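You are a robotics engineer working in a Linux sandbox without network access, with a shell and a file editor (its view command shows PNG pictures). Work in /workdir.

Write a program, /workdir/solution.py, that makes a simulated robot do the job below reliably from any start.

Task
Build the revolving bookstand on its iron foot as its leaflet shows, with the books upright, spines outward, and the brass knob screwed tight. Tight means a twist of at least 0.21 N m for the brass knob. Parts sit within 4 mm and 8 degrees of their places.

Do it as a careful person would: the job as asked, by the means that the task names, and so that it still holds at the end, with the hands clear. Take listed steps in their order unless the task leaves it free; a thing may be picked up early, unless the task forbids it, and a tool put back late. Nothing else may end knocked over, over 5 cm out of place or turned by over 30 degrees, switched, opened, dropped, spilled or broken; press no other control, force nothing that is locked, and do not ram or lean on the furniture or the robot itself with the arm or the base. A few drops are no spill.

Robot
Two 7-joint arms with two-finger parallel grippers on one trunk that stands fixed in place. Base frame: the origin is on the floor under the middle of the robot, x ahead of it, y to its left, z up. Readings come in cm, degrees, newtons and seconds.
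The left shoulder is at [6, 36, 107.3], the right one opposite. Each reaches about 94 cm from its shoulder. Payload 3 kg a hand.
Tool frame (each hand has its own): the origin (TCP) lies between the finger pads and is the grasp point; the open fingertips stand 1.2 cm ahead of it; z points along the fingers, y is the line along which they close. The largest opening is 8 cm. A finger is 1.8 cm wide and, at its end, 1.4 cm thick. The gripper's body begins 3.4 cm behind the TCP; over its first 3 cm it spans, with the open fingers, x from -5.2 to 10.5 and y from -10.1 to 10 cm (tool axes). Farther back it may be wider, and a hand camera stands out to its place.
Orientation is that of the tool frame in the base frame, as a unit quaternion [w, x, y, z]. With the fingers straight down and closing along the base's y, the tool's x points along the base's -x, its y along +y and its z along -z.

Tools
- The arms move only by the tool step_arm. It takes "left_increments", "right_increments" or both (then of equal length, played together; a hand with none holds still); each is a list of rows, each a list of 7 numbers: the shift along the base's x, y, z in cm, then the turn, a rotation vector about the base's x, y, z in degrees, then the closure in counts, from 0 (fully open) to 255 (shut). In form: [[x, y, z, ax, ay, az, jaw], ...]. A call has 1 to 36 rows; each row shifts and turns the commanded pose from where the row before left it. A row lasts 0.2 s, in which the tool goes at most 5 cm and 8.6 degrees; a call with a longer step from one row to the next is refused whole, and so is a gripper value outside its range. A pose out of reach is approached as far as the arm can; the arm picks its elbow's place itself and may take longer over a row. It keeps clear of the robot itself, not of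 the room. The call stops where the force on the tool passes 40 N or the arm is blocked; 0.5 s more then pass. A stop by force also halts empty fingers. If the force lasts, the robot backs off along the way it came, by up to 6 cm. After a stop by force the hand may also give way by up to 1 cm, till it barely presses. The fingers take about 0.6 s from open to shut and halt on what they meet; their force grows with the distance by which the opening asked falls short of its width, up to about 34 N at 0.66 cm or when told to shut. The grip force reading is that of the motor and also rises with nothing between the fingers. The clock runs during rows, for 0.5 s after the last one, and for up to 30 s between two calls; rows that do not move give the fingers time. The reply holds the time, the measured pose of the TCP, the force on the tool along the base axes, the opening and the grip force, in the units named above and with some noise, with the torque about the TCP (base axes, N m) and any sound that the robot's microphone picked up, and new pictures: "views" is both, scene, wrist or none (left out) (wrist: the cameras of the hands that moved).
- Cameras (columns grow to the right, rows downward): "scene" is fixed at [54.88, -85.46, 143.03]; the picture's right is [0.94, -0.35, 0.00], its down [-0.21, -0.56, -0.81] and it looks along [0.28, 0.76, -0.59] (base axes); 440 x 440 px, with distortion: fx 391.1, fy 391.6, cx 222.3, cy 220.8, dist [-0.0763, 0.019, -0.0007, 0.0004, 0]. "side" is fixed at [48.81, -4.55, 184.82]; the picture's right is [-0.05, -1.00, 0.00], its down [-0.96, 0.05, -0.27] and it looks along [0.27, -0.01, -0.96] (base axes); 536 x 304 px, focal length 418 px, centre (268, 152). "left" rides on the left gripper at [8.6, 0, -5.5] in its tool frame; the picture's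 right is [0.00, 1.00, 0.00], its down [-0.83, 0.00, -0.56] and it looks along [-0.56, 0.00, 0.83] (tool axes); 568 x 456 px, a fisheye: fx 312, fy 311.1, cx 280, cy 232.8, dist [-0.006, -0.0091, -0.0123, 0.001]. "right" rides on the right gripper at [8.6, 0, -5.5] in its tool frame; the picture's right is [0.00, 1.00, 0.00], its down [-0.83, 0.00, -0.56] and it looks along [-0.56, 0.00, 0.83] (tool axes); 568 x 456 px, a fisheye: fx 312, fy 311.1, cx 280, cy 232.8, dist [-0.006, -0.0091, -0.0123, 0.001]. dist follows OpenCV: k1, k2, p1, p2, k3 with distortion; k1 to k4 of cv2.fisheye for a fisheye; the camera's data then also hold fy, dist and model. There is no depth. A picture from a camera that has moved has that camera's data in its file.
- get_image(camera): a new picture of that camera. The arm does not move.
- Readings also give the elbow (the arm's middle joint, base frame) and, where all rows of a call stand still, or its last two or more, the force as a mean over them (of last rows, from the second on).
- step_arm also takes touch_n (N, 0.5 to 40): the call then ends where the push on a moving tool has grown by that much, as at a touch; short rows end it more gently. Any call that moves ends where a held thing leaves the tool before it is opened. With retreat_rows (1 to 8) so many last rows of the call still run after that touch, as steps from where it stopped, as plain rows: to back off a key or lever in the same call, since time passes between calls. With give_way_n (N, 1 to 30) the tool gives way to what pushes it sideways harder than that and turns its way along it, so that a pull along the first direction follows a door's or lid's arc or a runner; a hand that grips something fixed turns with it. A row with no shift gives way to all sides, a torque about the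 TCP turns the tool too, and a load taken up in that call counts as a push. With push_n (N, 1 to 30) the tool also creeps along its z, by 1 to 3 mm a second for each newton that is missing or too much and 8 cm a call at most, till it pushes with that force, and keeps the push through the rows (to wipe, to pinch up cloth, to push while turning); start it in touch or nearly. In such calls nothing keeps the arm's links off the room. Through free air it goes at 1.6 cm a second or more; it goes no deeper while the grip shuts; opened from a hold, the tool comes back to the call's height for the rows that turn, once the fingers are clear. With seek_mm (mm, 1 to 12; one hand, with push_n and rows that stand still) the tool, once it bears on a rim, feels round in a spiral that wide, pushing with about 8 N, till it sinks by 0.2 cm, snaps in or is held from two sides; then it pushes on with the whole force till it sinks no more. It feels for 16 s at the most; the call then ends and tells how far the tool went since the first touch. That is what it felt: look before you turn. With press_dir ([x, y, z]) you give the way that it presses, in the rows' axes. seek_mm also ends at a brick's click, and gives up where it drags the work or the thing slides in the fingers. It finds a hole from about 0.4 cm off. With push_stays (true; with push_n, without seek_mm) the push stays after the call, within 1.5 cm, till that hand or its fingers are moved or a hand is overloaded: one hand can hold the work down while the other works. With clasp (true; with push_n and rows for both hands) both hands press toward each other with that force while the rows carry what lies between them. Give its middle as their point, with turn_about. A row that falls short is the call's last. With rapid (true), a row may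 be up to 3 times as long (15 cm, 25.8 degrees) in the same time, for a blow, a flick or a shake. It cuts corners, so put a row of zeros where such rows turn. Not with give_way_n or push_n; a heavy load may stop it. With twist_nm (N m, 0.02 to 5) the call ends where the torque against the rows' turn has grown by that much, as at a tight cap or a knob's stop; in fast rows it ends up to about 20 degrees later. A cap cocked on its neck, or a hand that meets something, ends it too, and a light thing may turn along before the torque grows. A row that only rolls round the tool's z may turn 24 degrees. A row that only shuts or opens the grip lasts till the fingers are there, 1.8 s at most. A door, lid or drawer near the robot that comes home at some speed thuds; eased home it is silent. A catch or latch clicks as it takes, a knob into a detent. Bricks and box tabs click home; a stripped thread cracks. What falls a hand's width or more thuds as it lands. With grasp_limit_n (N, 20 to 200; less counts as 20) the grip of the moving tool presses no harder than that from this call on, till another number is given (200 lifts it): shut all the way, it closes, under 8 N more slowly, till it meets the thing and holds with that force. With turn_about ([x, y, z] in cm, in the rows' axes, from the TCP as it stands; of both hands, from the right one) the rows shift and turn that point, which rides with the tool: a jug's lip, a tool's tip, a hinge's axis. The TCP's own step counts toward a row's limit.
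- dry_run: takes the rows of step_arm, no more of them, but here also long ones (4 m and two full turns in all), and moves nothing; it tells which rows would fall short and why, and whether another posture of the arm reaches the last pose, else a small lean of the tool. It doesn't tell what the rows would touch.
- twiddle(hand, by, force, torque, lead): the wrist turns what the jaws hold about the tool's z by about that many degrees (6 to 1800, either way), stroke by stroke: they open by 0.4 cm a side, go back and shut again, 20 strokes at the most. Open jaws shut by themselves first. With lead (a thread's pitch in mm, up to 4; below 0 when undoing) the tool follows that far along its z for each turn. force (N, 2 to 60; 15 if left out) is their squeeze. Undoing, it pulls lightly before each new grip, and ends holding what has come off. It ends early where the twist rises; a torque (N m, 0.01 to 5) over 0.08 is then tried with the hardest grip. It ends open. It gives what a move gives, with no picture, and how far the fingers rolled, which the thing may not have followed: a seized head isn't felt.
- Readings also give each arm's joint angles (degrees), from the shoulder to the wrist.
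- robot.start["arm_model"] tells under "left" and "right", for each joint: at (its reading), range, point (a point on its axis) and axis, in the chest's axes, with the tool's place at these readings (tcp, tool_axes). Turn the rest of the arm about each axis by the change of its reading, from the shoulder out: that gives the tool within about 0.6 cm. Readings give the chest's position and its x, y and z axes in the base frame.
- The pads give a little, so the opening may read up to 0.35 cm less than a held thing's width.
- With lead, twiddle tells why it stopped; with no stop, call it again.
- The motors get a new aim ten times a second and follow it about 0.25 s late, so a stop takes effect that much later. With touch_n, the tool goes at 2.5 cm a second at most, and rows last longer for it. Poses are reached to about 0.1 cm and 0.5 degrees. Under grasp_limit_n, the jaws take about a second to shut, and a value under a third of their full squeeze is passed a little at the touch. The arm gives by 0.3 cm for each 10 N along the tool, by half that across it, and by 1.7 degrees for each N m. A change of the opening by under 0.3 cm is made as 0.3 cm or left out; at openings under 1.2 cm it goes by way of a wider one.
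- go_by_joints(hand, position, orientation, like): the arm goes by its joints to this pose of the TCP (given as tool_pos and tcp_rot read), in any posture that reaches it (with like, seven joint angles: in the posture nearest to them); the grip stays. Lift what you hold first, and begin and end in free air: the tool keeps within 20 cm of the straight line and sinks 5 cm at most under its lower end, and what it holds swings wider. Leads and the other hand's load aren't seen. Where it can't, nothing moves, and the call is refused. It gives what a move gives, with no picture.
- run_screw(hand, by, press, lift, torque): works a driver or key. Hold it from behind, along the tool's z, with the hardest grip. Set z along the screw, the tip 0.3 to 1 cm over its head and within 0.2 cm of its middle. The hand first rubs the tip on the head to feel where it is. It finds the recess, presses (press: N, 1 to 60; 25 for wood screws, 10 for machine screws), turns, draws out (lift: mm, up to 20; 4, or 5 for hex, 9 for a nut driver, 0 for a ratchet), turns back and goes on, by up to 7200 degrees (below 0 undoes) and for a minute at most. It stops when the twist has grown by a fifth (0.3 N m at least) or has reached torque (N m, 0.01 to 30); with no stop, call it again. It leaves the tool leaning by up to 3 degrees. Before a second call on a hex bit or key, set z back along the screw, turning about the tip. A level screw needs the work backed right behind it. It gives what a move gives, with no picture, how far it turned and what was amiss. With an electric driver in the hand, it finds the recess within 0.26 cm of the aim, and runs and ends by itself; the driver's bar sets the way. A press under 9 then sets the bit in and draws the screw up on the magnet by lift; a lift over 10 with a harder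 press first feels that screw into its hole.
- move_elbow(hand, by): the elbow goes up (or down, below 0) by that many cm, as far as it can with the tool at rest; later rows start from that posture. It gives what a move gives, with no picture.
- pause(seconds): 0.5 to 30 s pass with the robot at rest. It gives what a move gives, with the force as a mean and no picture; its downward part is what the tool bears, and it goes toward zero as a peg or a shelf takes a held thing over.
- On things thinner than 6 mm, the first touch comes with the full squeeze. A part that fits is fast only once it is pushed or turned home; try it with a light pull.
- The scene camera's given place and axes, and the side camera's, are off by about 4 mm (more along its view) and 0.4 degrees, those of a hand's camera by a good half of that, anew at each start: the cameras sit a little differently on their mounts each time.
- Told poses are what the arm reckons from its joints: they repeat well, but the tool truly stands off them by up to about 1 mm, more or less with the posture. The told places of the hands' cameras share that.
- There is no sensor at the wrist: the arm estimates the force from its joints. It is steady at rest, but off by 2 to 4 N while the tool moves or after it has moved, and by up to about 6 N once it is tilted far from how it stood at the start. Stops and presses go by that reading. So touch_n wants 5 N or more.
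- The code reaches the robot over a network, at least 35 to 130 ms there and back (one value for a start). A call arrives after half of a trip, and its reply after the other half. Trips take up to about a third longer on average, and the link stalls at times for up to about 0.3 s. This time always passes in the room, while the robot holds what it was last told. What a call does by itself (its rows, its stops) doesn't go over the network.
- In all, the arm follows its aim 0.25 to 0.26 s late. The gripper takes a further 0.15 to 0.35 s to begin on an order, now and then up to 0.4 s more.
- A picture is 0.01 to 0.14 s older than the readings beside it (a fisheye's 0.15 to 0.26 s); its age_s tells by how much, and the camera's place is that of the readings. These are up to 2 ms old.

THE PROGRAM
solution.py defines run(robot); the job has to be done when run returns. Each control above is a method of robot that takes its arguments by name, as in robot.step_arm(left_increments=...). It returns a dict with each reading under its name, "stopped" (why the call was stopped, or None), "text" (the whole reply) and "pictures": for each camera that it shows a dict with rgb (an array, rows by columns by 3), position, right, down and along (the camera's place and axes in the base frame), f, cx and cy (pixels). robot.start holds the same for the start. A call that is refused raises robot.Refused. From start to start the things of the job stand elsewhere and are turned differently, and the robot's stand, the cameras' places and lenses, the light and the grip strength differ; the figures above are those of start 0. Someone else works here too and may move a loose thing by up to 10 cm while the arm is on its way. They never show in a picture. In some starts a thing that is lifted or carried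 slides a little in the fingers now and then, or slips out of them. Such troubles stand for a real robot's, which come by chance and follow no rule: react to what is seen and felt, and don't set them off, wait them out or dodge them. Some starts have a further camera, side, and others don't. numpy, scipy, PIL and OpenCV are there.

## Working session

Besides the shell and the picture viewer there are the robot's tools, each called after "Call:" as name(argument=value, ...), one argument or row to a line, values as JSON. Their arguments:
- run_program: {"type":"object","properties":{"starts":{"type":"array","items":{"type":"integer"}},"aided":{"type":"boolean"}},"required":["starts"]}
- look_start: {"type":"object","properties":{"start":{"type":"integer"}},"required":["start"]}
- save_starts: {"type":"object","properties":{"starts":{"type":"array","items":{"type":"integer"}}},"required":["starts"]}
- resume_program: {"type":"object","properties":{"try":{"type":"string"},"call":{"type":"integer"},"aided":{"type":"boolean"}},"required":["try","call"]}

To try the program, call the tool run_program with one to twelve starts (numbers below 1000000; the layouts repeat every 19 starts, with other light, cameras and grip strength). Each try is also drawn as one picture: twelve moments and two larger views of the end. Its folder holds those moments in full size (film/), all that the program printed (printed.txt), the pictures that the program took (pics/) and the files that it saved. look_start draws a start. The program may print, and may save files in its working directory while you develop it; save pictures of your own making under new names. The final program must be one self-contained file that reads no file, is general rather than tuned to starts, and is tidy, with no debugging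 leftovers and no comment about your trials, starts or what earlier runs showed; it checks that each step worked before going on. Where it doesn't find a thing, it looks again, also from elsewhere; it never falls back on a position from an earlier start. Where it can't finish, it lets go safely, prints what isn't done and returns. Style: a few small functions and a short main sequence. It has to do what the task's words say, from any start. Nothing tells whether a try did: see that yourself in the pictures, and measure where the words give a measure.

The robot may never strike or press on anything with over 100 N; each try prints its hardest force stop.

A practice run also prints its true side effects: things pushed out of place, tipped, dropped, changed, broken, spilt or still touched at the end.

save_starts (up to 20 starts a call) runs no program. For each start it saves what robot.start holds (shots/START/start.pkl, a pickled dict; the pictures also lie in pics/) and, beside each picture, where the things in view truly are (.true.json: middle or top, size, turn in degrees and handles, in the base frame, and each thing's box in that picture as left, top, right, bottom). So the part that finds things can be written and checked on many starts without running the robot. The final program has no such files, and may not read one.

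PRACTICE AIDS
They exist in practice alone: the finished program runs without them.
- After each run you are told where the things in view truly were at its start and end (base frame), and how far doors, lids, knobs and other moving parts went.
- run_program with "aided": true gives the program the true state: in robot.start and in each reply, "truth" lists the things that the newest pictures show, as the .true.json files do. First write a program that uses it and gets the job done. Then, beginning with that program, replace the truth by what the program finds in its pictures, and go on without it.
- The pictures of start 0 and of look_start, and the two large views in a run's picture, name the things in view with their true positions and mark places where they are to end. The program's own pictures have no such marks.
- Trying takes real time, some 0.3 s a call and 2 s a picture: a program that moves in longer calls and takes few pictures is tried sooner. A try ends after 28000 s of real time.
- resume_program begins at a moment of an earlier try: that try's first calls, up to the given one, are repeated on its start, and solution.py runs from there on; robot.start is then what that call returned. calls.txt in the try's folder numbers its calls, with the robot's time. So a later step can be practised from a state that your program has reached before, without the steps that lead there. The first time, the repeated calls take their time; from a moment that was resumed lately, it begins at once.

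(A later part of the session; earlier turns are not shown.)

View /workdir/v/side_0.png

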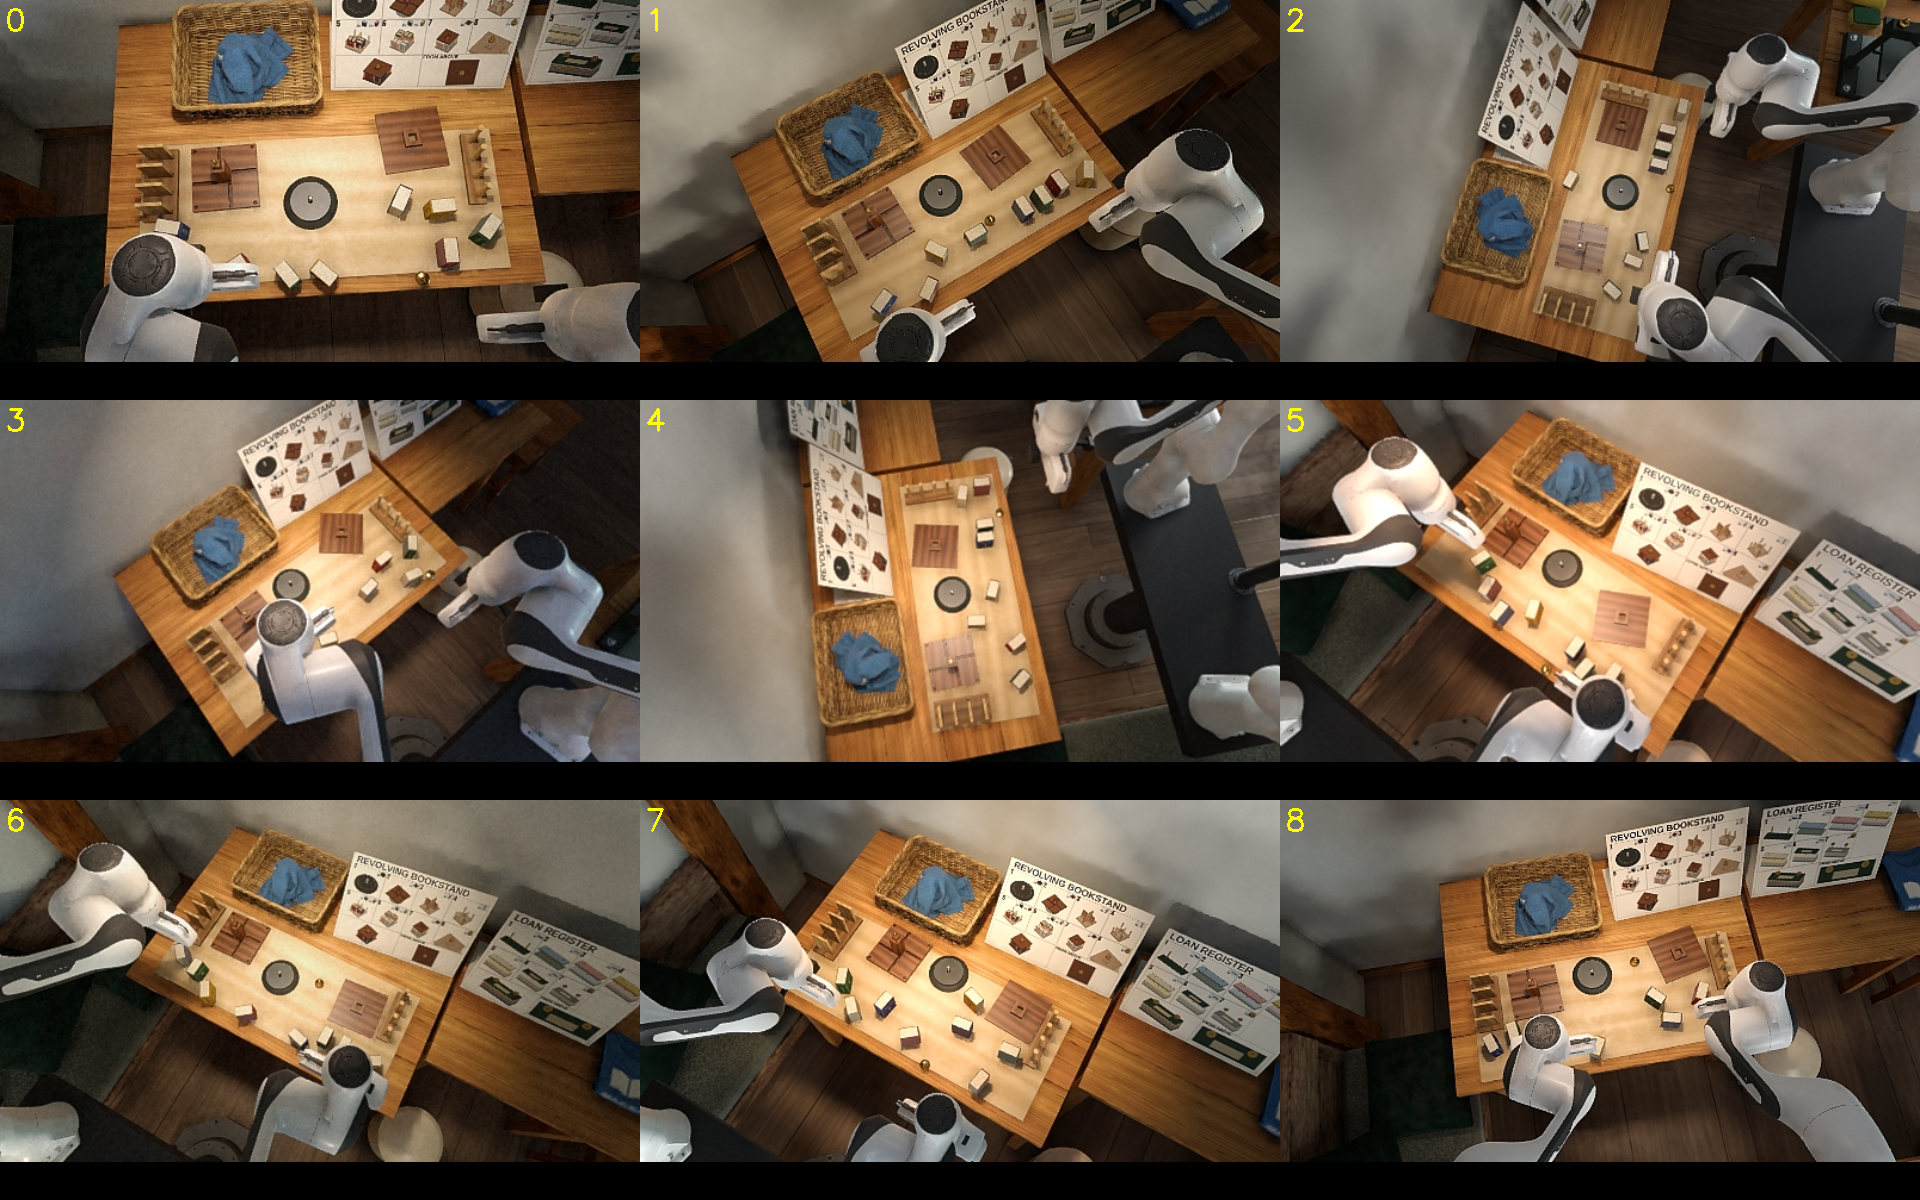

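View /workdir/v/side_9.png

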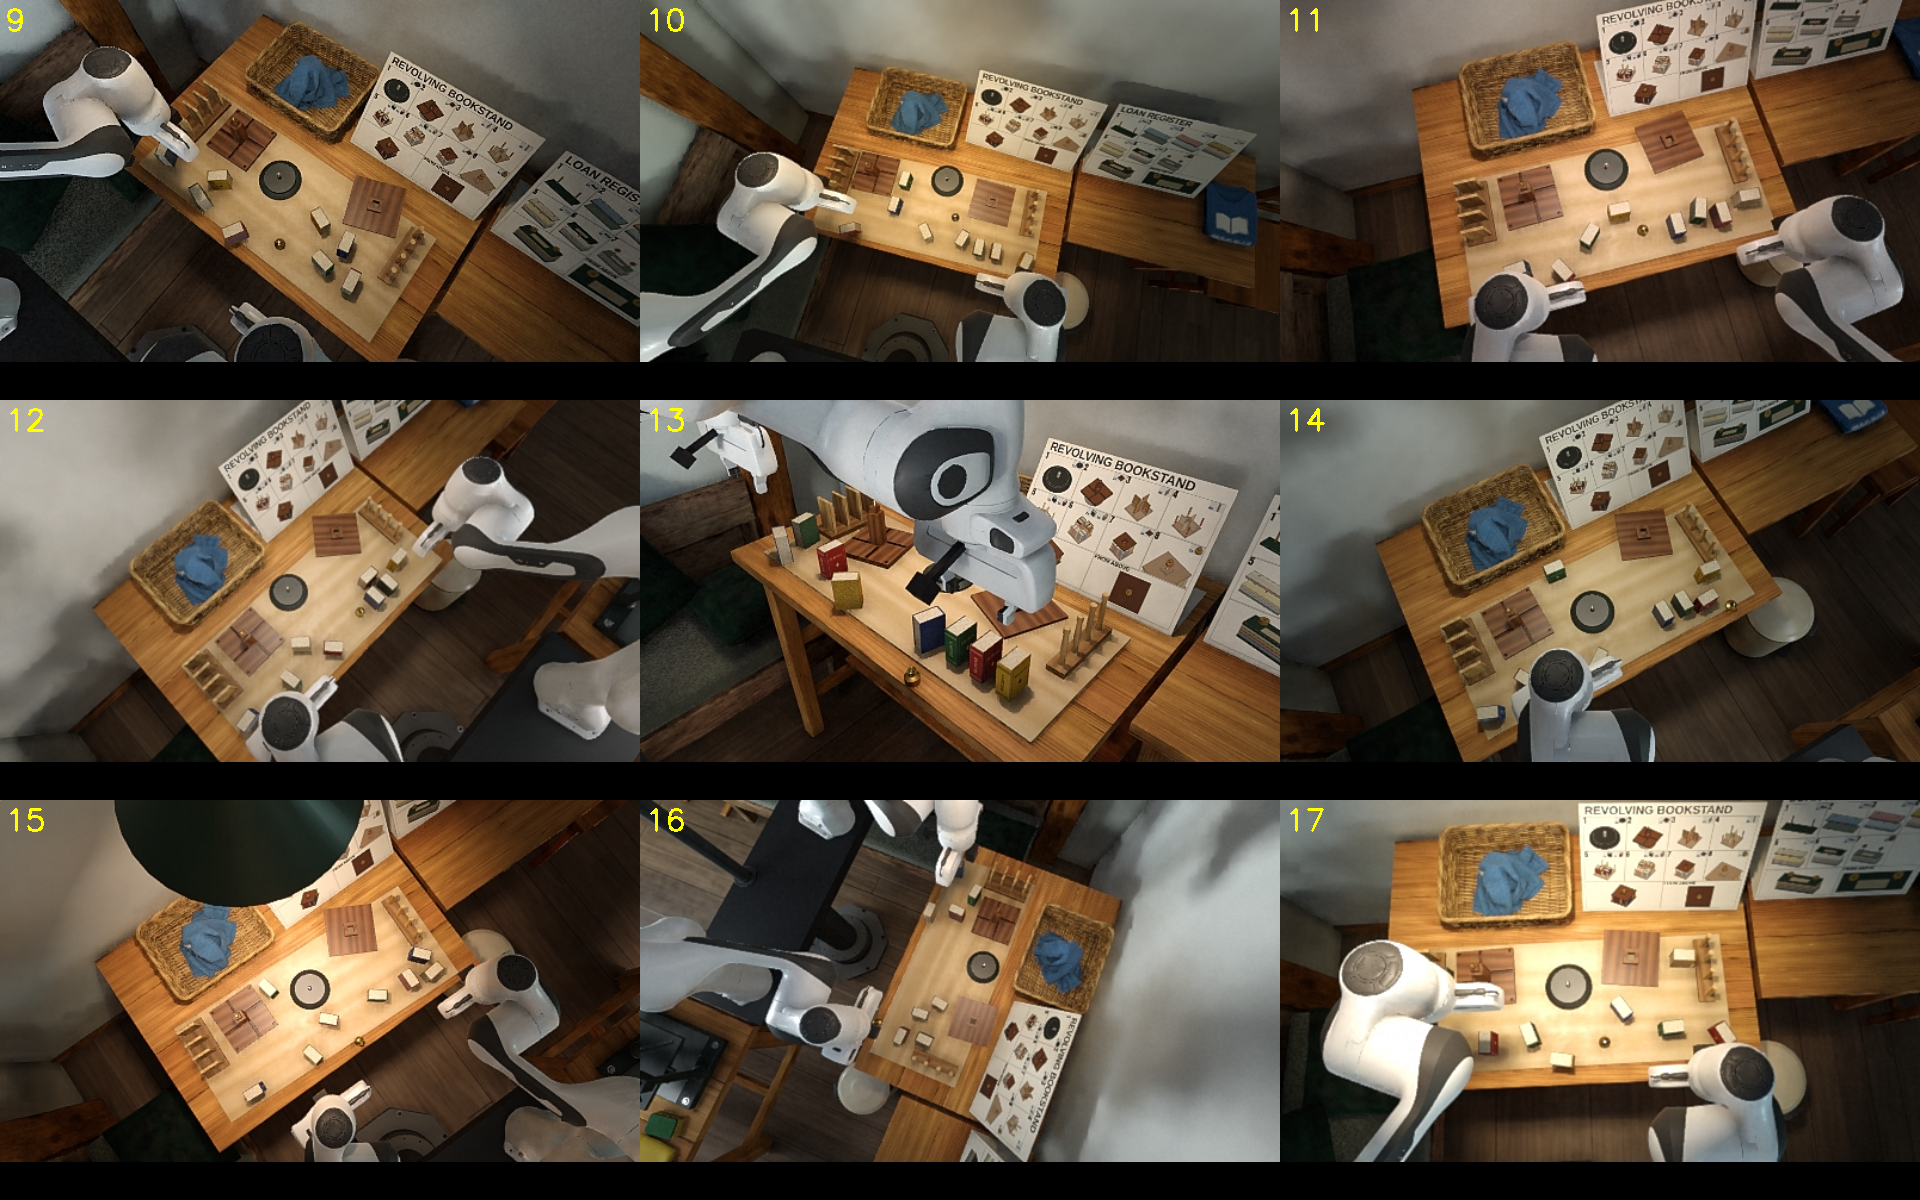

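```bash
cd /workdir; python3 -c "
import json,glob,pickle,numpy as np
for s in range(19):
    T={}
    for f in glob.glob(f'shots/{s}/pics/*.true.json'):
        for t in json.load(open(f))['things']:
            T[(t['name'],tuple(t['centre']))]=t
    d=pickle.load(open(f'shots/{s}/start.pkl','rb'))
    print('==',s,[(c,p['rgb'].shape[:2],round(p['f']),np.round(p['position']).tolist()) for c,p in d.get('pictures',d).items() if isinstance(p,dict) and 'rgb' in p])
    print('  '+' | '.join(f\"{k[0].replace(' miniature book','')} {t['centre']} {t['yaw']:.0f}\" for k,t in sorted(T.items())))
"
python3 -c "
import pickle
d=pickle.load(open('/workdir/shots/0/start.pkl','rb')); print(d.keys())"
```

```text
== 0 [('scene', (440, 440), 391, [55.0, -85.0, 143.0]), ('right', (456, 568), 312, [37.0, -36.0, 115.0]), ('left', (456, 568), 312, [47.0, 14.0, 107.0]), ('side', (304, 536), 418, [49.0, -5.0, 185.0])]
  blue [69.0, 25.9, 78.7] -13 | blue [72.4, -23.7, 78.7] 62 | corner post [73.5, -42.0, 80.1] -90 | corner post [77.8, -42.0, 80.1] -90 | corner post [82.1, -42.0, 80.1] -90 | corner post [86.4, -42.0, 80.1] -90 | divider panel [73.5, 29.5, 79.8] -90 | divider panel [77.8, 29.5, 79.8] -90 | divider panel [82.1, 29.5, 79.8] -90 | divider panel [86.4, 29.5, 79.8] -90 | iron foot [74.1, -4.2, 77.4] -142 | red [60.0, 12.1, 78.7] 31 | red [60.6, -32.8, 78.7] -90 | turning shelf [81.0, 15.0, 81.6] -88 | yellow [57.6, -6.2, 78.7] 137 | yellow [70.3, -32.3, 78.7] -177
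== 1 [('scene', (440, 440), 533, [33.0, -75.0, 201.0]), ('right', (456, 568), 312, [42.0, -32.0, 111.0]), ('left', (456, 568), 312, [41.0, 15.0, 111.0]), ('side', (304, 536), 345, [48.0, 9.0, 186.0])]
  blue [62.8, 21.6, 78.7] -156 | blue [64.9, -21.5, 78.7] -91 | corner post [74.6, -43.1, 80.1] -91 | corner post [78.9, -43.2, 80.1] -91 | corner post [83.2, -43.2, 80.1] -91 | corner post [87.5, -43.3, 80.1] -91 | divider panel [75.6, 28.4, 79.8] -91 | divider panel [79.9, 28.3, 79.8] -91 | divider panel [84.2, 28.3, 79.8] -91 | divider panel [88.5, 28.2, 79.8] -91 | iron foot [80.8, -5.0, 77.4] 101 | red [59.6, 10.4, 78.7] 35 | red [66.1, -33.7, 78.7] 90 | turning shelf [82.9, 13.8, 81.6] -89 | yellow [64.5, -42.1, 78.7] -126 | yellow [67.1, 4.1, 78.7] 124
== 2 [('scene', (440, 440), 396, [53.0, -68.0, 171.0]), ('right', (456, 568), 312, [46.0, -41.0, 105.0]), ('left', (456, 568), 312, [53.0, 12.0, 115.0]), ('side', (304, 536), 289, [75.0, 5.0, 189.0])]
  blue [63.6, -1.4, 78.7] 23 | blue [64.2, -26.3, 78.7] -91 | corner post [74.0, -47.9, 80.1] -91 | corner post [78.3, -47.9, 80.1] -91 | corner post [82.6, -48.0, 80.1] -91 | corner post [86.9, -48.0, 80.1] -91 | divider panel [74.7, 23.6, 79.8] -91 | divider panel [79.0, 23.5, 79.8] -91 | divider panel [83.3, 23.5, 79.8] -91 | divider panel [87.6, 23.5, 79.8] -91 | iron foot [73.9, -15.4, 77.4] -73 | red [64.1, -38.3, 78.7] -91 | red [65.0, 5.1, 78.7] -97 | turning shelf [81.5, 4.8, 81.6] 5 | yellow [61.2, -47.5, 78.7] 1 | yellow [90.3, -14.4, 78.7] -13
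== 3 [('scene', (440, 440), 371, [45.0, -61.0, 168.0]), ('right', (456, 568), 312, [37.0, -27.0, 113.0]), ('left', (456, 568), 312, [53.0, 11.0, 113.0]), ('side', (304, 536), 296, [50.0, 13.0, 185.0])]
  blue [65.8, -19.3, 78.7] 8 | blue [66.0, 11.2, 78.7] -8 | corner post [73.5, -42.0, 80.1] -90 | corner post [77.8, -42.0, 80.1] -90 | corner post [82.1, -42.0, 80.1] -90 | corner post [86.4, -42.0, 80.1] -90 | divider panel [73.5, 29.5, 79.8] -90 | divider panel [77.8, 29.5, 79.8] -90 | divider panel [82.1, 29.5, 79.8] -90 | divider panel [86.4, 29.5, 79.8] -90 | iron foot [82.9, -1.7, 77.4] 5 | red [60.0, 10.8, 78.7] 162 | red [70.1, -29.0, 78.7] -180 | turning shelf [81.0, 15.0, 81.6] -88 | yellow [60.2, -32.8, 78.7] -14 | yellow [61.5, 0.5, 78.7] -22
== 4 [('scene', (440, 440), 491, [30.0, 55.0, 179.0]), ('right', (456, 568), 312, [41.0, -35.0, 115.0]), ('left', (456, 568), 312, [34.0, 57.0, 106.0]), ('side', (304, 536), 327, [79.0, 13.0, 200.0])]
  blue [64.6, -27.9, 78.7] 88 | blue [65.5, -10.8, 78.7] -25 | corner post [73.3, -48.1, 80.1] -91 | corner post [77.6, -48.1, 80.1] -91 | corner post [81.9, -48.2, 80.1] -91 | corner post [86.2, -48.3, 80.1] -91 | divider panel [74.8, 23.4, 79.8] -91 | divider panel [79.1, 23.3, 79.8] -91 | divider panel [83.4, 23.2, 79.8] -91 | divider panel [87.7, 23.2, 79.8] -91 | iron foot [78.0, -12.6, 77.4] -91 | red [61.8, -46.8, 78.7] -95 | red [61.8, 6.4, 78.7] 118 | turning shelf [82.0, 8.8, 81.6] -89 | yellow [68.8, -44.4, 78.7] -18 | yellow [72.3, -2.0, 78.7] -99
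== 5 [('scene', (440, 440), 543, [75.0, -118.0, 166.0]), ('right', (456, 568), 312, [46.0, -36.0, 105.0]), ('left', (456, 568), 312, [60.0, 15.0, 107.0]), ('side', (304, 536), 328, [53.0, -37.0, 185.0])]
  blue [60.3, 0.9, 78.7] 89 | blue [63.8, -21.6, 78.7] -90 | corner post [73.7, -43.1, 80.1] -90 | corner post [78.0, -43.1, 80.1] -90 | corner post [82.3, -43.2, 80.1] -90 | corner post [86.6, -43.2, 80.1] -90 | divider panel [74.0, 28.4, 79.8] -90 | divider panel [78.3, 28.4, 79.8] -90 | divider panel [82.6, 28.3, 79.8] -90 | divider panel [86.9, 28.3, 79.8] -90 | iron foot [81.6, -3.9, 77.4] -172 | red [63.7, -33.6, 78.7] -90 | red [64.0, 8.2, 78.7] 99 | turning shelf [81.5, 13.8, 81.6] -88 | yellow [60.3, -39.4, 78.7] -116 | yellow [65.7, -6.3, 78.7] -69
== 6 [('scene', (440, 440), 377, [99.0, -74.0, 155.0]), ('right', (456, 568), 312, [45.0, -31.0, 105.0]), ('left', (456, 568), 312, [56.0, 23.0, 112.0]), ('side', (304, 536), 303, [46.0, -30.0, 186.0])]
  blue [60.7, -15.0, 78.7] -16 | blue [67.4, 31.2, 78.7] 133 | corner post [74.6, -37.4, 80.1] -90 | corner post [78.9, -37.5, 80.1] -90 | corner post [83.2, -37.5, 80.1] -90 | corner post [87.5, -37.5, 80.1] -90 | divider panel [75.1, 34.1, 79.8] -90 | divider panel [79.4, 34.0, 79.8] -90 | divider panel [83.7, 34.0, 79.8] -90 | divider panel [88.0, 34.0, 79.8] -90 | iron foot [76.3, 0.6, 77.4] 55 | red [60.2, 3.1, 78.7] 37 | red [64.7, -27.9, 78.7] -90 | turning shelf [82.5, 19.5, 81.6] -88 | yellow [60.4, 17.2, 78.7] -56 | yellow [64.5, -36.8, 78.7] -157
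== 7 [('scene', (440, 440), 438, [42.0, -81.0, 150.0]), ('right', (456, 568), 312, [33.0, -32.0, 106.0]), ('left', (456, 568), 312, [45.0, 12.0, 111.0]), ('side', (304, 536), 418, [33.0, -42.0, 215.0])]
  blue [66.4, 2.6, 78.7] -98 | blue [71.5, -20.5, 78.7] 6 | corner post [73.5, -42.0, 80.1] -90 | corner post [77.8, -42.0, 80.1] -90 | corner post [82.1, -42.0, 80.1] -90 | corner post [86.4, -42.0, 80.1] -90 | divider panel [73.5, 29.5, 79.8] -90 | divider panel [77.8, 29.5, 79.8] -90 | divider panel [82.1, 29.5, 79.8] -90 | divider panel [86.4, 29.5, 79.8] -90 | iron foot [85.6, -7.8, 77.4] -5 | red [60.0, -32.2, 78.7] 79 | red [61.9, -8.8, 78.7] 39 | turning shelf [84.3, 9.2, 81.6] 87 | yellow [60.8, 10.0, 78.7] 136 | yellow [80.3, -19.3, 78.7] 161
== 8 [('scene', (440, 440), 374, [85.0, -80.0, 159.0]), ('right', (456, 568), 312, [52.0, -34.0, 106.0]), ('left', (456, 568), 312, [48.0, 10.0, 106.0]), ('side', (304, 536), 418, [37.0, 2.0, 222.0])]
  blue [64.4, -23.0, 78.7] -14 | blue [65.7, 29.1, 78.7] -69 | corner post [73.9, -41.8, 80.1] -89 | corner post [78.2, -41.7, 80.1] -89 | corner post [82.5, -41.6, 80.1] -89 | corner post [86.8, -41.6, 80.1] -89 | divider panel [72.7, 29.7, 79.8] -89 | divider panel [77.0, 29.8, 79.8] -89 | divider panel [81.3, 29.9, 79.8] -89 | divider panel [85.6, 29.9, 79.8] -89 | iron foot [82.9, -2.7, 77.4] 99 | red [68.1, 13.9, 78.7] -145 | red [70.7, -33.2, 78.7] -117 | turning shelf [80.4, 15.3, 81.6] -87 | yellow [60.0, -0.6, 78.7] 60 | yellow [65.6, -40.9, 78.7] 52
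== 9 [('scene', (440, 440), 398, [61.0, -85.0, 147.0]), ('right', (456, 568), 312, [38.0, -34.0, 114.0]), ('left', (456, 568), 312, [55.0, 16.0, 106.0]), ('side', (304, 536), 331, [51.0, -37.0, 181.0])]
  blue [64.2, 27.8, 78.7] 114 | blue [72.8, -28.7, 78.7] -77 | corner post [73.5, -42.0, 80.1] -90 | corner post [77.8, -42.0, 80.1] -90 | corner post [82.1, -42.0, 80.1] -90 | corner post [86.4, -42.0, 80.1] -90 | divider panel [73.5, 29.5, 79.8] -90 | divider panel [77.8, 29.5, 79.8] -90 | divider panel [82.1, 29.5, 79.8] -90 | divider panel [86.4, 29.5, 79.8] -90 | iron foot [77.8, -2.3, 77.4] -102 | red [58.0, -3.5, 78.7] 61 | red [65.8, -35.2, 78.7] 99 | turning shelf [81.0, 15.0, 81.6] -88 | yellow [66.8, 10.0, 78.7] -141 | yellow [74.0, -19.5, 78.7] 157
== 10 [('scene', (440, 440), 403, [61.0, -70.0, 162.0]), ('right', (456, 568), 312, [45.0, -31.0, 113.0]), ('left', (456, 568), 312, [54.0, 22.0, 113.0]), ('side', (304, 536), 260, [56.0, -16.0, 188.0])]
  blue [64.4, -15.0, 78.7] 73 | blue [69.8, 11.0, 78.7] -92 | corner post [73.1, -36.4, 80.1] -89 | corner post [77.4, -36.3, 80.1] -89 | corner post [81.7, -36.3, 80.1] -89 | corner post [86.0, -36.2, 80.1] -89 | divider panel [71.8, 35.1, 79.8] -89 | divider panel [76.1, 35.2, 79.8] -89 | divider panel [80.4, 35.2, 79.8] -89 | divider panel [84.7, 35.3, 79.8] -89 | iron foot [84.2, -4.1, 77.4] 78 | red [57.9, 23.8, 78.7] -151 | red [62.9, -27.1, 78.7] -89 | turning shelf [80.1, 22.7, 81.6] 92 | yellow [62.4, -37.5, 78.7] 75 | yellow [63.6, -2.1, 78.7] 130
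== 11 [('scene', (440, 440), 432, [43.0, -54.0, 173.0]), ('right', (456, 568), 312, [42.0, -30.0, 106.0]), ('left', (456, 568), 312, [43.0, 20.0, 108.0]), ('side', (304, 536), 359, [47.0, 8.0, 188.0])]
  blue [62.4, 25.7, 78.7] 5 | blue [63.5, -16.0, 78.7] -91 | corner post [73.3, -37.6, 80.1] -91 | corner post [77.6, -37.6, 80.1] -91 | corner post [81.9, -37.7, 80.1] -91 | corner post [86.2, -37.7, 80.1] -91 | divider panel [74.0, 33.9, 79.8] -91 | divider panel [78.3, 33.9, 79.8] -91 | divider panel [82.6, 33.8, 79.8] -91 | divider panel [86.9, 33.8, 79.8] -91 | iron foot [84.0, -2.8, 77.4] -119 | red [59.4, 14.7, 78.7] -59 | red [63.4, -28.0, 78.7] -91 | turning shelf [81.4, 19.3, 81.6] -89 | yellow [66.1, -36.0, 78.7] -4 | yellow [70.8, -2.7, 78.7] 178
== 12 [('scene', (440, 440), 543, [-43.0, -160.0, 206.0]), ('right', (456, 568), 312, [52.0, -34.0, 105.0]), ('left', (456, 568), 312, [45.0, 22.0, 111.0]), ('side', (304, 536), 311, [52.0, 18.0, 187.0])]
  blue [62.2, -16.5, 78.7] -90 | blue [63.2, 33.5, 78.7] 10 | corner post [72.0, -38.1, 80.1] -90 | corner post [76.3, -38.1, 80.1] -90 | corner post [80.6, -38.1, 80.1] -90 | corner post [84.9, -38.2, 80.1] -90 | divider panel [72.6, 33.4, 79.8] -90 | divider panel [76.9, 33.4, 79.8] -90 | divider panel [81.2, 33.4, 79.8] -90 | divider panel [85.5, 33.3, 79.8] -90 | iron foot [83.0, 0.1, 77.4] 0 | red [60.6, 3.3, 78.7] 131 | red [68.0, -19.8, 78.7] 0 | turning shelf [80.0, 18.9, 81.6] -88 | yellow [65.6, -30.8, 78.7] -176 | yellow [67.9, 8.9, 78.7] -43
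== 13 [('scene', (440, 440), 439, [77.0, -90.0, 141.0]), ('right', (456, 568), 312, [46.0, -39.0, 107.0]), ('left', (456, 568), 312, [42.0, 14.0, 109.0]), ('side', (304, 536), 418, [16.0, -72.0, 141.0])]
  blue [60.8, 27.6, 78.7] 157 | blue [63.3, -20.0, 78.7] 75 | corner post [75.0, -42.0, 80.1] -90 | corner post [79.3, -42.0, 80.1] -90 | corner post [83.6, -42.1, 80.1] -90 | corner post [87.9, -42.1, 80.1] -90 | divider panel [75.1, 29.5, 79.8] -90 | divider panel [79.4, 29.5, 79.8] -90 | divider panel [83.7, 29.4, 79.8] -90 | divider panel [88.0, 29.4, 79.8] -90 | iron foot [82.1, -7.0, 77.4] -173 | red [65.0, -32.5, 78.7] -90 | red [65.1, 13.5, 78.7] -90 | turning shelf [79.5, 14.9, 81.6] 16 | yellow [60.3, 1.3, 78.7] 46 | yellow [65.0, -38.5, 78.7] -90
== 14 [('scene', (440, 440), 456, [34.0, -91.0, 164.0]), ('right', (456, 568), 312, [23.0, -69.0, 109.0]), ('left', (456, 568), 312, [44.0, 11.0, 114.0]), ('side', (304, 536), 373, [44.0, 9.0, 195.0])]
  blue [61.9, 30.3, 78.7] -22 | blue [63.5, -20.5, 78.7] -90 | corner post [73.5, -42.0, 80.1] -90 | corner post [77.8, -42.0, 80.1] -90 | corner post [82.1, -42.0, 80.1] -90 | corner post [86.4, -42.0, 80.1] -90 | divider panel [73.5, 29.5, 79.8] -90 | divider panel [77.8, 29.5, 79.8] -90 | divider panel [82.1, 29.5, 79.8] -90 | divider panel [86.4, 29.5, 79.8] -90 | iron foot [74.0, -4.6, 77.4] 165 | red [61.3, -32.4, 78.7] -177 | red [65.0, 18.9, 78.7] 122 | turning shelf [81.0, 15.0, 81.6] -88 | yellow [60.7, 0.5, 78.7] 36 | yellow [68.1, -37.5, 78.7] 173
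== 15 [('scene', (440, 440), 378, [46.0, -59.0, 172.0]), ('right', (456, 568), 312, [43.0, -37.0, 112.0]), ('left', (456, 568), 312, [39.0, 6.0, 109.0]), ('side', (304, 536), 412, [62.0, -1.0, 224.0])]
  blue [62.2, 22.8, 78.7] -3 | blue [66.7, -39.8, 78.7] 131 | corner post [72.3, -42.8, 80.1] -92 | corner post [76.6, -42.9, 80.1] -92 | corner post [80.9, -43.1, 80.1] -92 | corner post [85.2, -43.2, 80.1] -92 | divider panel [75.0, 28.7, 79.8] -92 | divider panel [79.3, 28.5, 79.8] -92 | divider panel [83.6, 28.4, 79.8] -92 | divider panel [87.9, 28.2, 79.8] -92 | iron foot [77.6, -7.4, 77.4] -92 | red [62.7, -32.9, 78.7] -92 | red [66.8, -6.6, 78.7] -45 | turning shelf [81.9, 13.9, 81.6] -90 | yellow [60.6, -39.8, 78.7] 6 | yellow [61.3, 3.0, 78.7] 103
== 16 [('scene', (440, 440), 387, [21.0, 65.0, 138.0]), ('right', (456, 568), 312, [51.0, -31.0, 106.0]), ('left', (456, 568), 312, [57.0, 20.0, 114.0]), ('side', (304, 536), 252, [83.0, -22.0, 185.0])]
  blue [59.6, 32.3, 78.7] 96 | blue [69.1, -22.9, 78.7] -87 | corner post [73.5, -37.0, 80.1] -90 | corner post [77.8, -37.0, 80.1] -90 | corner post [82.1, -37.0, 80.1] -90 | corner post [86.4, -37.0, 80.1] -90 | divider panel [73.5, 34.5, 79.8] -90 | divider panel [77.8, 34.5, 79.8] -90 | divider panel [82.1, 34.5, 79.8] -90 | divider panel [86.4, 34.5, 79.8] -90 | iron foot [83.1, 1.5, 77.4] 159 | red [66.0, -32.4, 78.7] 177 | red [66.8, 15.9, 78.7] 87 | turning shelf [81.0, 20.0, 81.6] -88 | yellow [57.6, 12.4, 78.7] 179 | yellow [73.9, -17.2, 78.7] -99
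== 17 [('scene', (440, 440), 382, [69.0, -72.0, 161.0]), ('right', (456, 568), 312, [46.0, -32.0, 106.0]), ('left', (456, 568), 312, [60.0, 12.0, 115.0]), ('side', (304, 536), 362, [55.0, -13.0, 186.0])]
  blue [62.8, 22.6, 78.7] 33 | blue [71.3, -19.6, 78.7] -56 | corner post [74.8, -42.0, 80.1] -89 | corner post [79.1, -41.9, 80.1] -89 | corner post [83.4, -41.9, 80.1] -89 | corner post [87.7, -41.8, 80.1] -89 | divider panel [74.1, 29.5, 79.8] -89 | divider panel [78.4, 29.6, 79.8] -89 | divider panel [82.7, 29.6, 79.8] -89 | divider panel [87.0, 29.7, 79.8] -89 | iron foot [78.5, -6.4, 77.4] -89 | red [64.0, -44.0, 78.7] 119 | red [64.3, 13.4, 78.7] -89 | turning shelf [81.8, 15.1, 81.6] -87 | yellow [59.6, -4.6, 78.7] -10 | yellow [83.9, -35.9, 78.7] -4
== 18 [('scene', (440, 440), 397, [49.0, -64.0, 170.0]), ('right', (456, 568), 312, [41.0, -36.0, 108.0]), ('left', (456, 568), 312, [54.0, 10.0, 115.0]), ('side', (304, 536), 384, [86.0, 25.0, 220.0])]
  blue [59.3, 7.4, 78.7] -10 | blue [63.5, -20.5, 78.7] -90 | corner post [73.5, -42.0, 80.1] -90 | corner post [77.8, -42.0, 80.1] -90 | corner post [82.1, -42.0, 80.1] -90 | corner post [86.4, -42.0, 80.1] -90 | divider panel [73.5, 29.5, 79.8] -90 | divider panel [77.8, 29.5, 79.8] -90 | divider panel [82.1, 29.5, 79.8] -90 | divider panel [86.4, 29.5, 79.8] -90 | iron foot [76.8, -3.5, 77.4] -170 | red [59.5, 15.5, 78.7] 145 | red [62.6, -32.7, 78.7] 84 | turning shelf [81.0, 15.0, 81.6] -88 | yellow [58.3, -4.4, 78.7] 161 | yellow [64.0, -40.7, 78.7] -63
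dict_keys(['stopped', 'text', 'time', 'left_tool_pos', 'left_tcp_rot', 'left_ft_force', 'left_ft_torque', 'left_opening', 'left_gripper_force', 'left_joint angles', 'left_elbow', 'right_tool_pos', 'right_tcp_rot', 'right_ft_force', 'right_ft_torque', 'right_opening', 'right_gripper_force', 'right_joint angles', 'right_elbow', 'chest position', 'chest axes', 'pictures', 'arm_model'])
```

Call:
look_start(
  start=13,
)

```text
time: 0.0
left_tool_pos: [50.9, 13.69, 103.35]
left_tcp_rot: [0.0, 0.0, 1.0, 0.0]
left_ft_force: [0.0, 0.0, 0.0]
left_ft_torque: [0.0, 0.0, 0.0]
left_opening: 8.0
left_gripper_force: 0.0
left_joint angles: [21.5, -5.4, 4.8, 130.7, 0.6, 54.6, 25.9]
left_elbow: [10.61, 33.4, 139.47]
right_tool_pos: [54.2, -39.54, 101.87]
right_tcp_rot: [0.0, 0.0, 1.0, 0.0]
right_ft_force: [0.0, 0.0, 0.0]
right_ft_torque: [0.0, 0.0, 0.0]
right_opening: 8.0
right_gripper_force: 0.0
right_joint angles: [-4.9, -7.3, 0.7, 135.2, 0.1, 52.0, -4.3]
right_elbow: [10.2, -36.29, 139.71]
chest position: [0.01, -0.01, 107.28]
chest axes: [[1.0, 0.0, 0.0], [0.0, 1.0, 0.0], [0.0, 0.0, 1.0]]
pictures: runs/002_start13/pics/000_scene.png, runs/002_start13/pics/000_right.png, runs/002_start13/pics/000_left.png, runs/002_start13/pics/000_side.png
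```

View /workdir/runs/002_start13/pics/000_side.png

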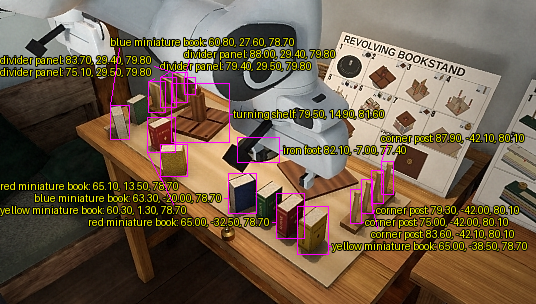

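```bash
cd /workdir; cat runs/002_start13/pics/*.json | head -c 1500; ls runs/002_start13/*; python3 -c "
import cv2
im=cv2.imread('shots/13/pics/000_side.png')
cv2.imwrite('v/a.png',cv2.resize(im,None,fx=3.3,fy=3.3,interpolation=cv2.INTER_CUBIC))"
```

```text
{"position": [42.29, 13.76, 108.77], "right": [-0.0006, 1.0, 0.0005], "down": [0.8276, 0.0003, 0.5614], "along": [0.5614, 0.0007, -0.8276], "f": 312.0, "cx": 280.0, "cy": 232.8, "fy": 311.1, "dist": [-0.006, -0.0091, -0.0123, 0.001], "model": "fisheye", "age_s": 0.212}{"position": [45.69, -39.45, 107.28], "right": [-0.0008, 1.0, 0.0009], "down": [0.8275, 0.0002, 0.5614], "along": [0.5614, 0.0012, -0.8275], "f": 312.0, "cx": 280.0, "cy": 232.8, "fy": 311.1, "dist": [-0.006, -0.0091, -0.0123, 0.001], "model": "fisheye", "age_s": 0.242}{"position": [77.0, -90.28, 141.37], "right": [0.9999, 0.0146, 0.0], "down": [0.0085, -0.5824, -0.8129], "along": [-0.0119, 0.8128, -0.5825], "f": 439.0, "cx": 222.3, "cy": 220.8, "fy": 439.5, "dist": [-0.0763, 0.019, -0.0007, 0.0004, 0], "model": "radial", "age_s": 0.034}{"position": [15.52, -72.4, 141.37], "right": [0.6845, -0.729, 0.0], "down": [-0.4276, -0.4015, -0.8099], "along": [0.5904, 0.5544, -0.5866], "f": 417.6, "cx": 268.0, "cy": 152.0, "age_s": 0.029}000_left.json
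000_left.png
000_right.json
000_right.png
000_scene.json
000_scene.png
000_side.json
000_side.png
```

View /workdir/v/a.png

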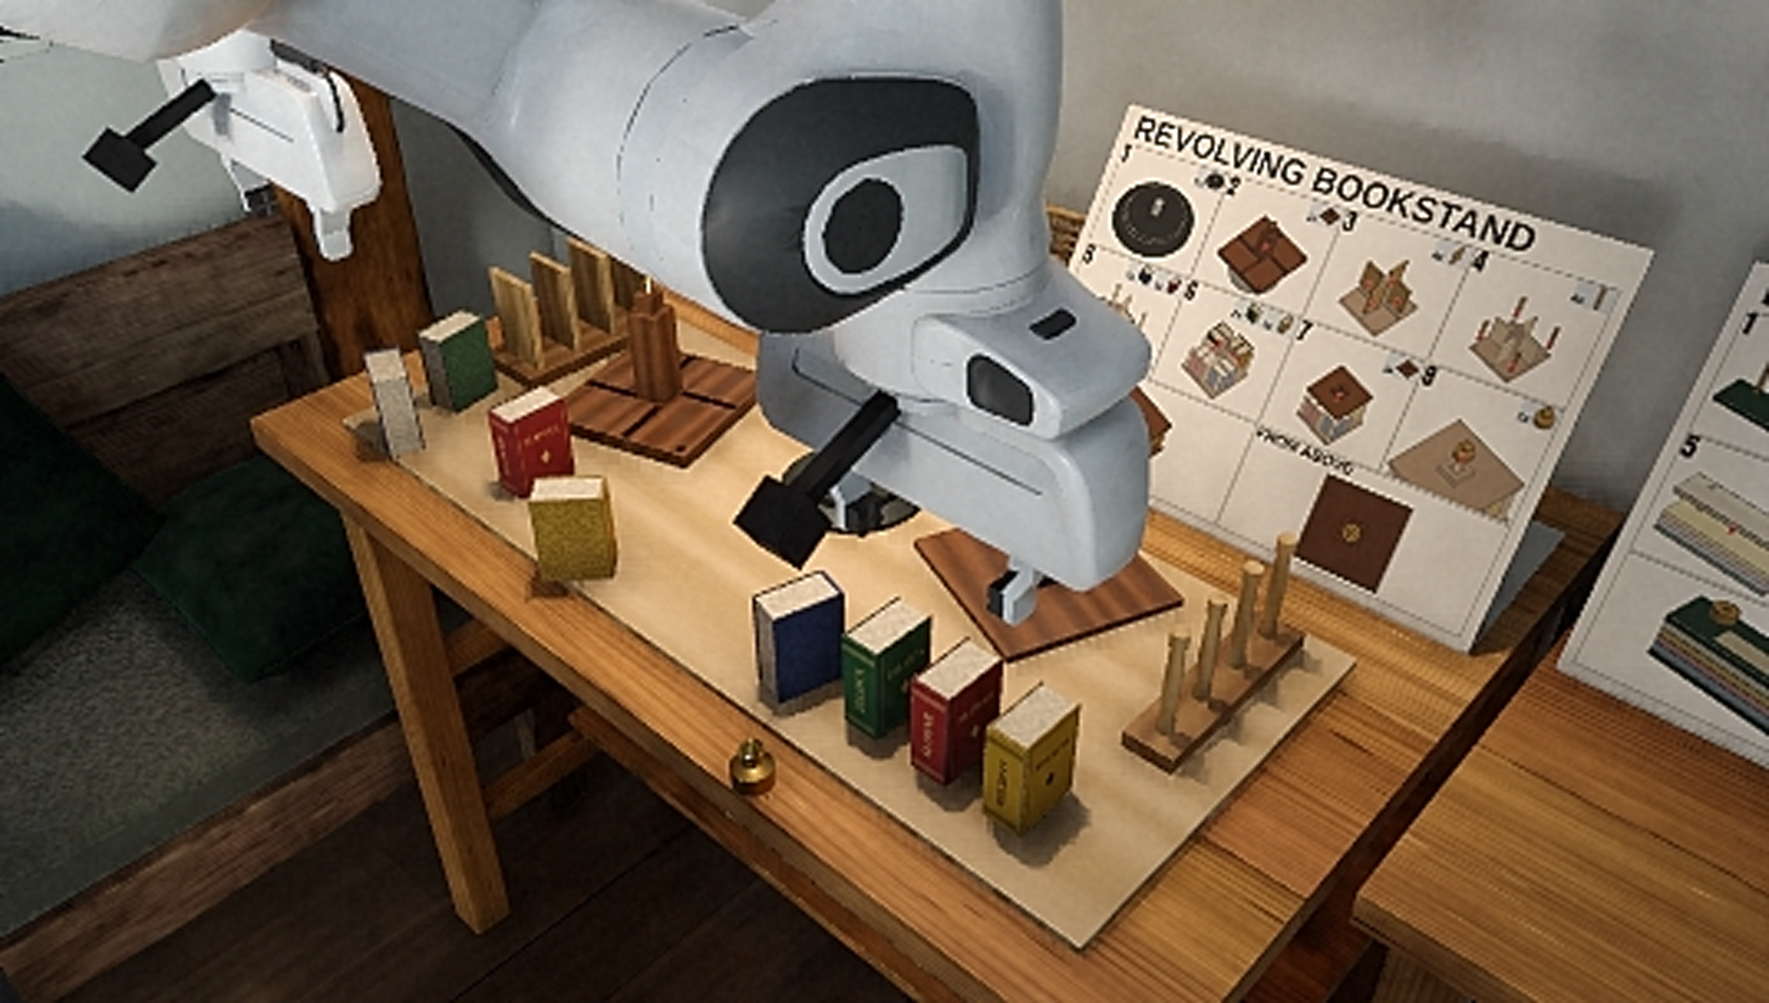

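```bash
cd /workdir; mkdir -p dev; cat > dev/cam.py <<'E'
import numpy as np, cv2, json, pickle
def loadpic(path):
    p=json.load(open(path[:-4]+'.json')); p['rgb']=cv2.imread(path)[:,:,::-1].copy(); return p
def axes(p):
    M=np.array([p['right'],p['down'],p['along']],float)
    u,_,v=np.linalg.svd(M); return u@v
def project(p,X):
    X=np.asarray(X,float); c=(X-np.asarray(p['position']))@axes(p).T
    fx=p['f']; fy=p.get('fy',fx); m=p.get('model')
    if m=='fisheye':
        r=np.hypot(c[...,0],c[...,1])+1e-12; t=np.arctan2(r,c[...,2]); k=p['dist']
        td=t*(1+k[0]*t**2+k[1]*t**4+k[2]*t**6+k[3]*t**8)
        x=c[...,0]/r*td; y=c[...,1]/r*td
    else:
        x=c[...,0]/c[...,2]; y=c[...,1]/c[...,2]
        if m=='radial':
            k1,k2,p1,p2,k3=p['dist']; r2=x*x+y*y; g=1+k1*r2+k2*r2**2+k3*r2**3
            x,y=x*g+2*p1*x*y+p2*(r2+2*x*x), y*g+p1*(r2+2*y*y)+2*p2*x*y
    return np.stack([p['cx']+fx*x,p['cy']+fy*y],-1)
def ray(p,uv):
    uv=np.asarray(uv,float); fx=p['f']; fy=p.get('fy',fx); m=p.get('model')
    x=(uv[...,0]-p['cx'])/fx; y=(uv[...,1]-p['cy'])/fy
    if m=='fisheye':
        td=np.hypot(x,y)+1e-12; t=td.copy(); k=p['dist']
        for _ in range(20): t=td/(1+k[0]*t**2+k[1]*t**4+k[2]*t**6+k[3]*t**8)
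        d=np.stack([x/td*np.sin(t),y/td*np.sin(t),np.cos(t)],-1)
    else:
        if m=='radial':
            k1,k2,p1,p2,k3=p['dist']; x0,y0=x,y
            for _ in range(20):
                r2=x*x+y*y; g=1+k1*r2+k2*r2**2+k3*r2**3
                x,y=(x0-2*p1*x*y-p2*(r2+2*x*x))/g,(y0-p1*(r2+2*y*y)-2*p2*x*y)/g
        d=np.stack([x,y,np.ones_like(x)],-1); d/=np.linalg.norm(d,axis=-1,keepdims=True)
    return d@axes(p)
def onz(p,uv,z):
    d=ray(p,uv); o=np.asarray(p['position']); return o+d*((z-o[2])/d[...,2])[...,None]
def tri(obs):
    A=np.zeros((3,3)); b=np.zeros(3)
    for p,uv in obs:
        d=ray(p,uv); M=np.eye(3)-np.outer(d,d); A+=M; b+=M@np.asarray(p['position'])
    return np.linalg.solve(A,b)
def ortho(p,z,x0,x1,y0,y1,s,interp=cv2.INTER_CUBIC):
    """top view, up=+x, left=+y; s px/cm"""
    xs=x1-(np.arange(int((x1-x0)*s))+.5)/s; ys=y1-(np.arange(int((y1-y0)*s))+.5)/s
    X,Y=np.meshgrid(xs,ys,indexing='ij'); uv=project(p,np.stack([X,Y,np.full_like(X,z)],-1)).astype(np.float32)
    return cv2.remap(p['rgb'],uv[...,0],uv[...,1],interp)
def save(path,rgb): cv2.imwrite(path,np.ascontiguousarray(rgb[:,:,::-1]) if rgb.ndim==3 else rgb)
E
python3 -c "
import sys; sys.path.insert(0,'dev')
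from cam import *
sc=loadpic('shots/0/pics/000_scene.png'); sd=loadpic('shots/0/pics/000_side.png')
print(tri([(sc,np.array([727,587])/2.5),(sd,np.array([693,188])/2.5)]), tri([(sc,np.array([947,890])/2.5),(sd,np.array([1055,187])/2.5)]))
print(tri([(sc,np.array([866,452])/2.5),(sd,np.array([753,8])/2.5)]))
print('knob',tri([(sc,np.array([338,808])/2.5),(sd,np.array([885,585])/2.5)]))
print('top',tri([(sc,np.array([683,711])/2.5),(sd,np.array([864,290])/2.5)]))
for uv in [(250,55),(1140,590),(222,640)]: print(onz(sd,np.array(uv)/2.5,74.7))
"

```

```text
[103.11497571 -10.22993046  73.69365388] [100.96358911 -52.41443015  73.73653761]
[113.40775165 -16.58364124  92.89787409]
knob [ 56.07388068 -27.25239184  74.87661512]
top [ 88.48480676 -28.247599    76.19314396]
[122.32220172  41.86402848  74.7       ]
[ 54.09009278 -53.63421392  74.7       ]
[54.16256639 41.0962836  74.7       ]
```

```bash
cd /workdir; cat > dev/xlib.py <<'E'
import numpy as np, cv2, json, pickle
from scipy.spatial.transform import Rotation as Rot
DOWN=np.array([[-1.,0,0],[0,1,0],[0,0,-1]])
def rz(a): return Rot.from_euler('z',a,degrees=True).as_matrix()
def ry(a): return Rot.from_euler('y',a,degrees=True).as_matrix()
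def rx(a): return Rot.from_euler('x',a,degrees=True).as_matrix()
class X:
    def __init__(s,robot):
        s.r=robot; s.last=robot.start; s.jaw={h:int(round((8-robot.start[h+'_opening'])/8*255)) for h in('left','right')}
        for h in s.jaw:
            s.jaw[h]=max(0,min(255,s.jaw[h]))
            if robot.start[h+'_gripper_force']>8: s.jaw[h]=255
    def pose(s,h):
        q=s.last[h+'_tcp_rot']; return np.array(s.last[h+'_tool_pos'],float), Rot.from_quat([q[1],q[2],q[3],q[0]]).as_matrix()
    def rows(s,h,p,R=None,jaw=None,step=4.,turn=8.):
        p0,R0=s.pose(h); d=np.array(p,float)-p0
        w=np.zeros(3) if R is None else Rot.from_matrix(R@R0.T).as_rotvec(degrees=True)
        n=int(max(1,np.ceil(np.linalg.norm(d)/step),np.ceil(np.linalg.norm(w)/turn)))
        if jaw is not None: s.jaw[h]=jaw
        return [[*map(float,d/n),*map(float,w/n),s.jaw[h]]]*n
    def step(s,h,rows,**k):
        for i in range(0,len(rows),36):
            s.last=s.r.step_arm(**{h+'_increments':rows[i:i+36]},**k)
        return s.last
    def show(s,h,tag=''):
        L=s.last; p,R=s.pose(h)
        print(tag,h,'t',L['time'],'p',p,'rpy',np.round(Rot.from_matrix(R@DOWN.T).as_euler('xyz',degrees=True),1),'F',L[h+'_ft_force'],'T',L[h+'_ft_torque'],'open',L[h+'_opening'],'gf',L[h+'_gripper_force'],'J',L[h+'_joint angles'],'stop',L['stopped'])
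    def go(s,h,p,R=None,jaw=None,step=4.,turn=8.,tag='',**k):
        s.step(h,s.rows(h,p,R,jaw,step,turn),**k); s.show(h,tag+' ->'+str(np.round(p,2))); return s.last
    def pic(s,h):
        r=s.r.get_image(camera=h); return r['pictures'][h]
E
cat > dev/e1.py <<'E'
def run(robot):
    x=X(robot)
    R=ry(-30)@DOWN
    x.go('right',[70,-36,104],R)
    r=robot.dry_run(right_increments=x.rows('right',[96,-20,95],R)); print(r['text'])
    for p in ([88,-31,92],[98,-17,94],[98,-27,94],[98,-37,94],[98,-46,94],[96,-46,88],[96,-36,88],[96,-27,88],[96,-17,88]):
        x.go('right',p,R); x.pic('right')
    print(x.last['text'])
    r=robot.get_image(camera='right'); print(r.keys(), r['text'])
E
cat dev/xlib.py dev/e1.py > solution.py
```

```text
(no output)
```

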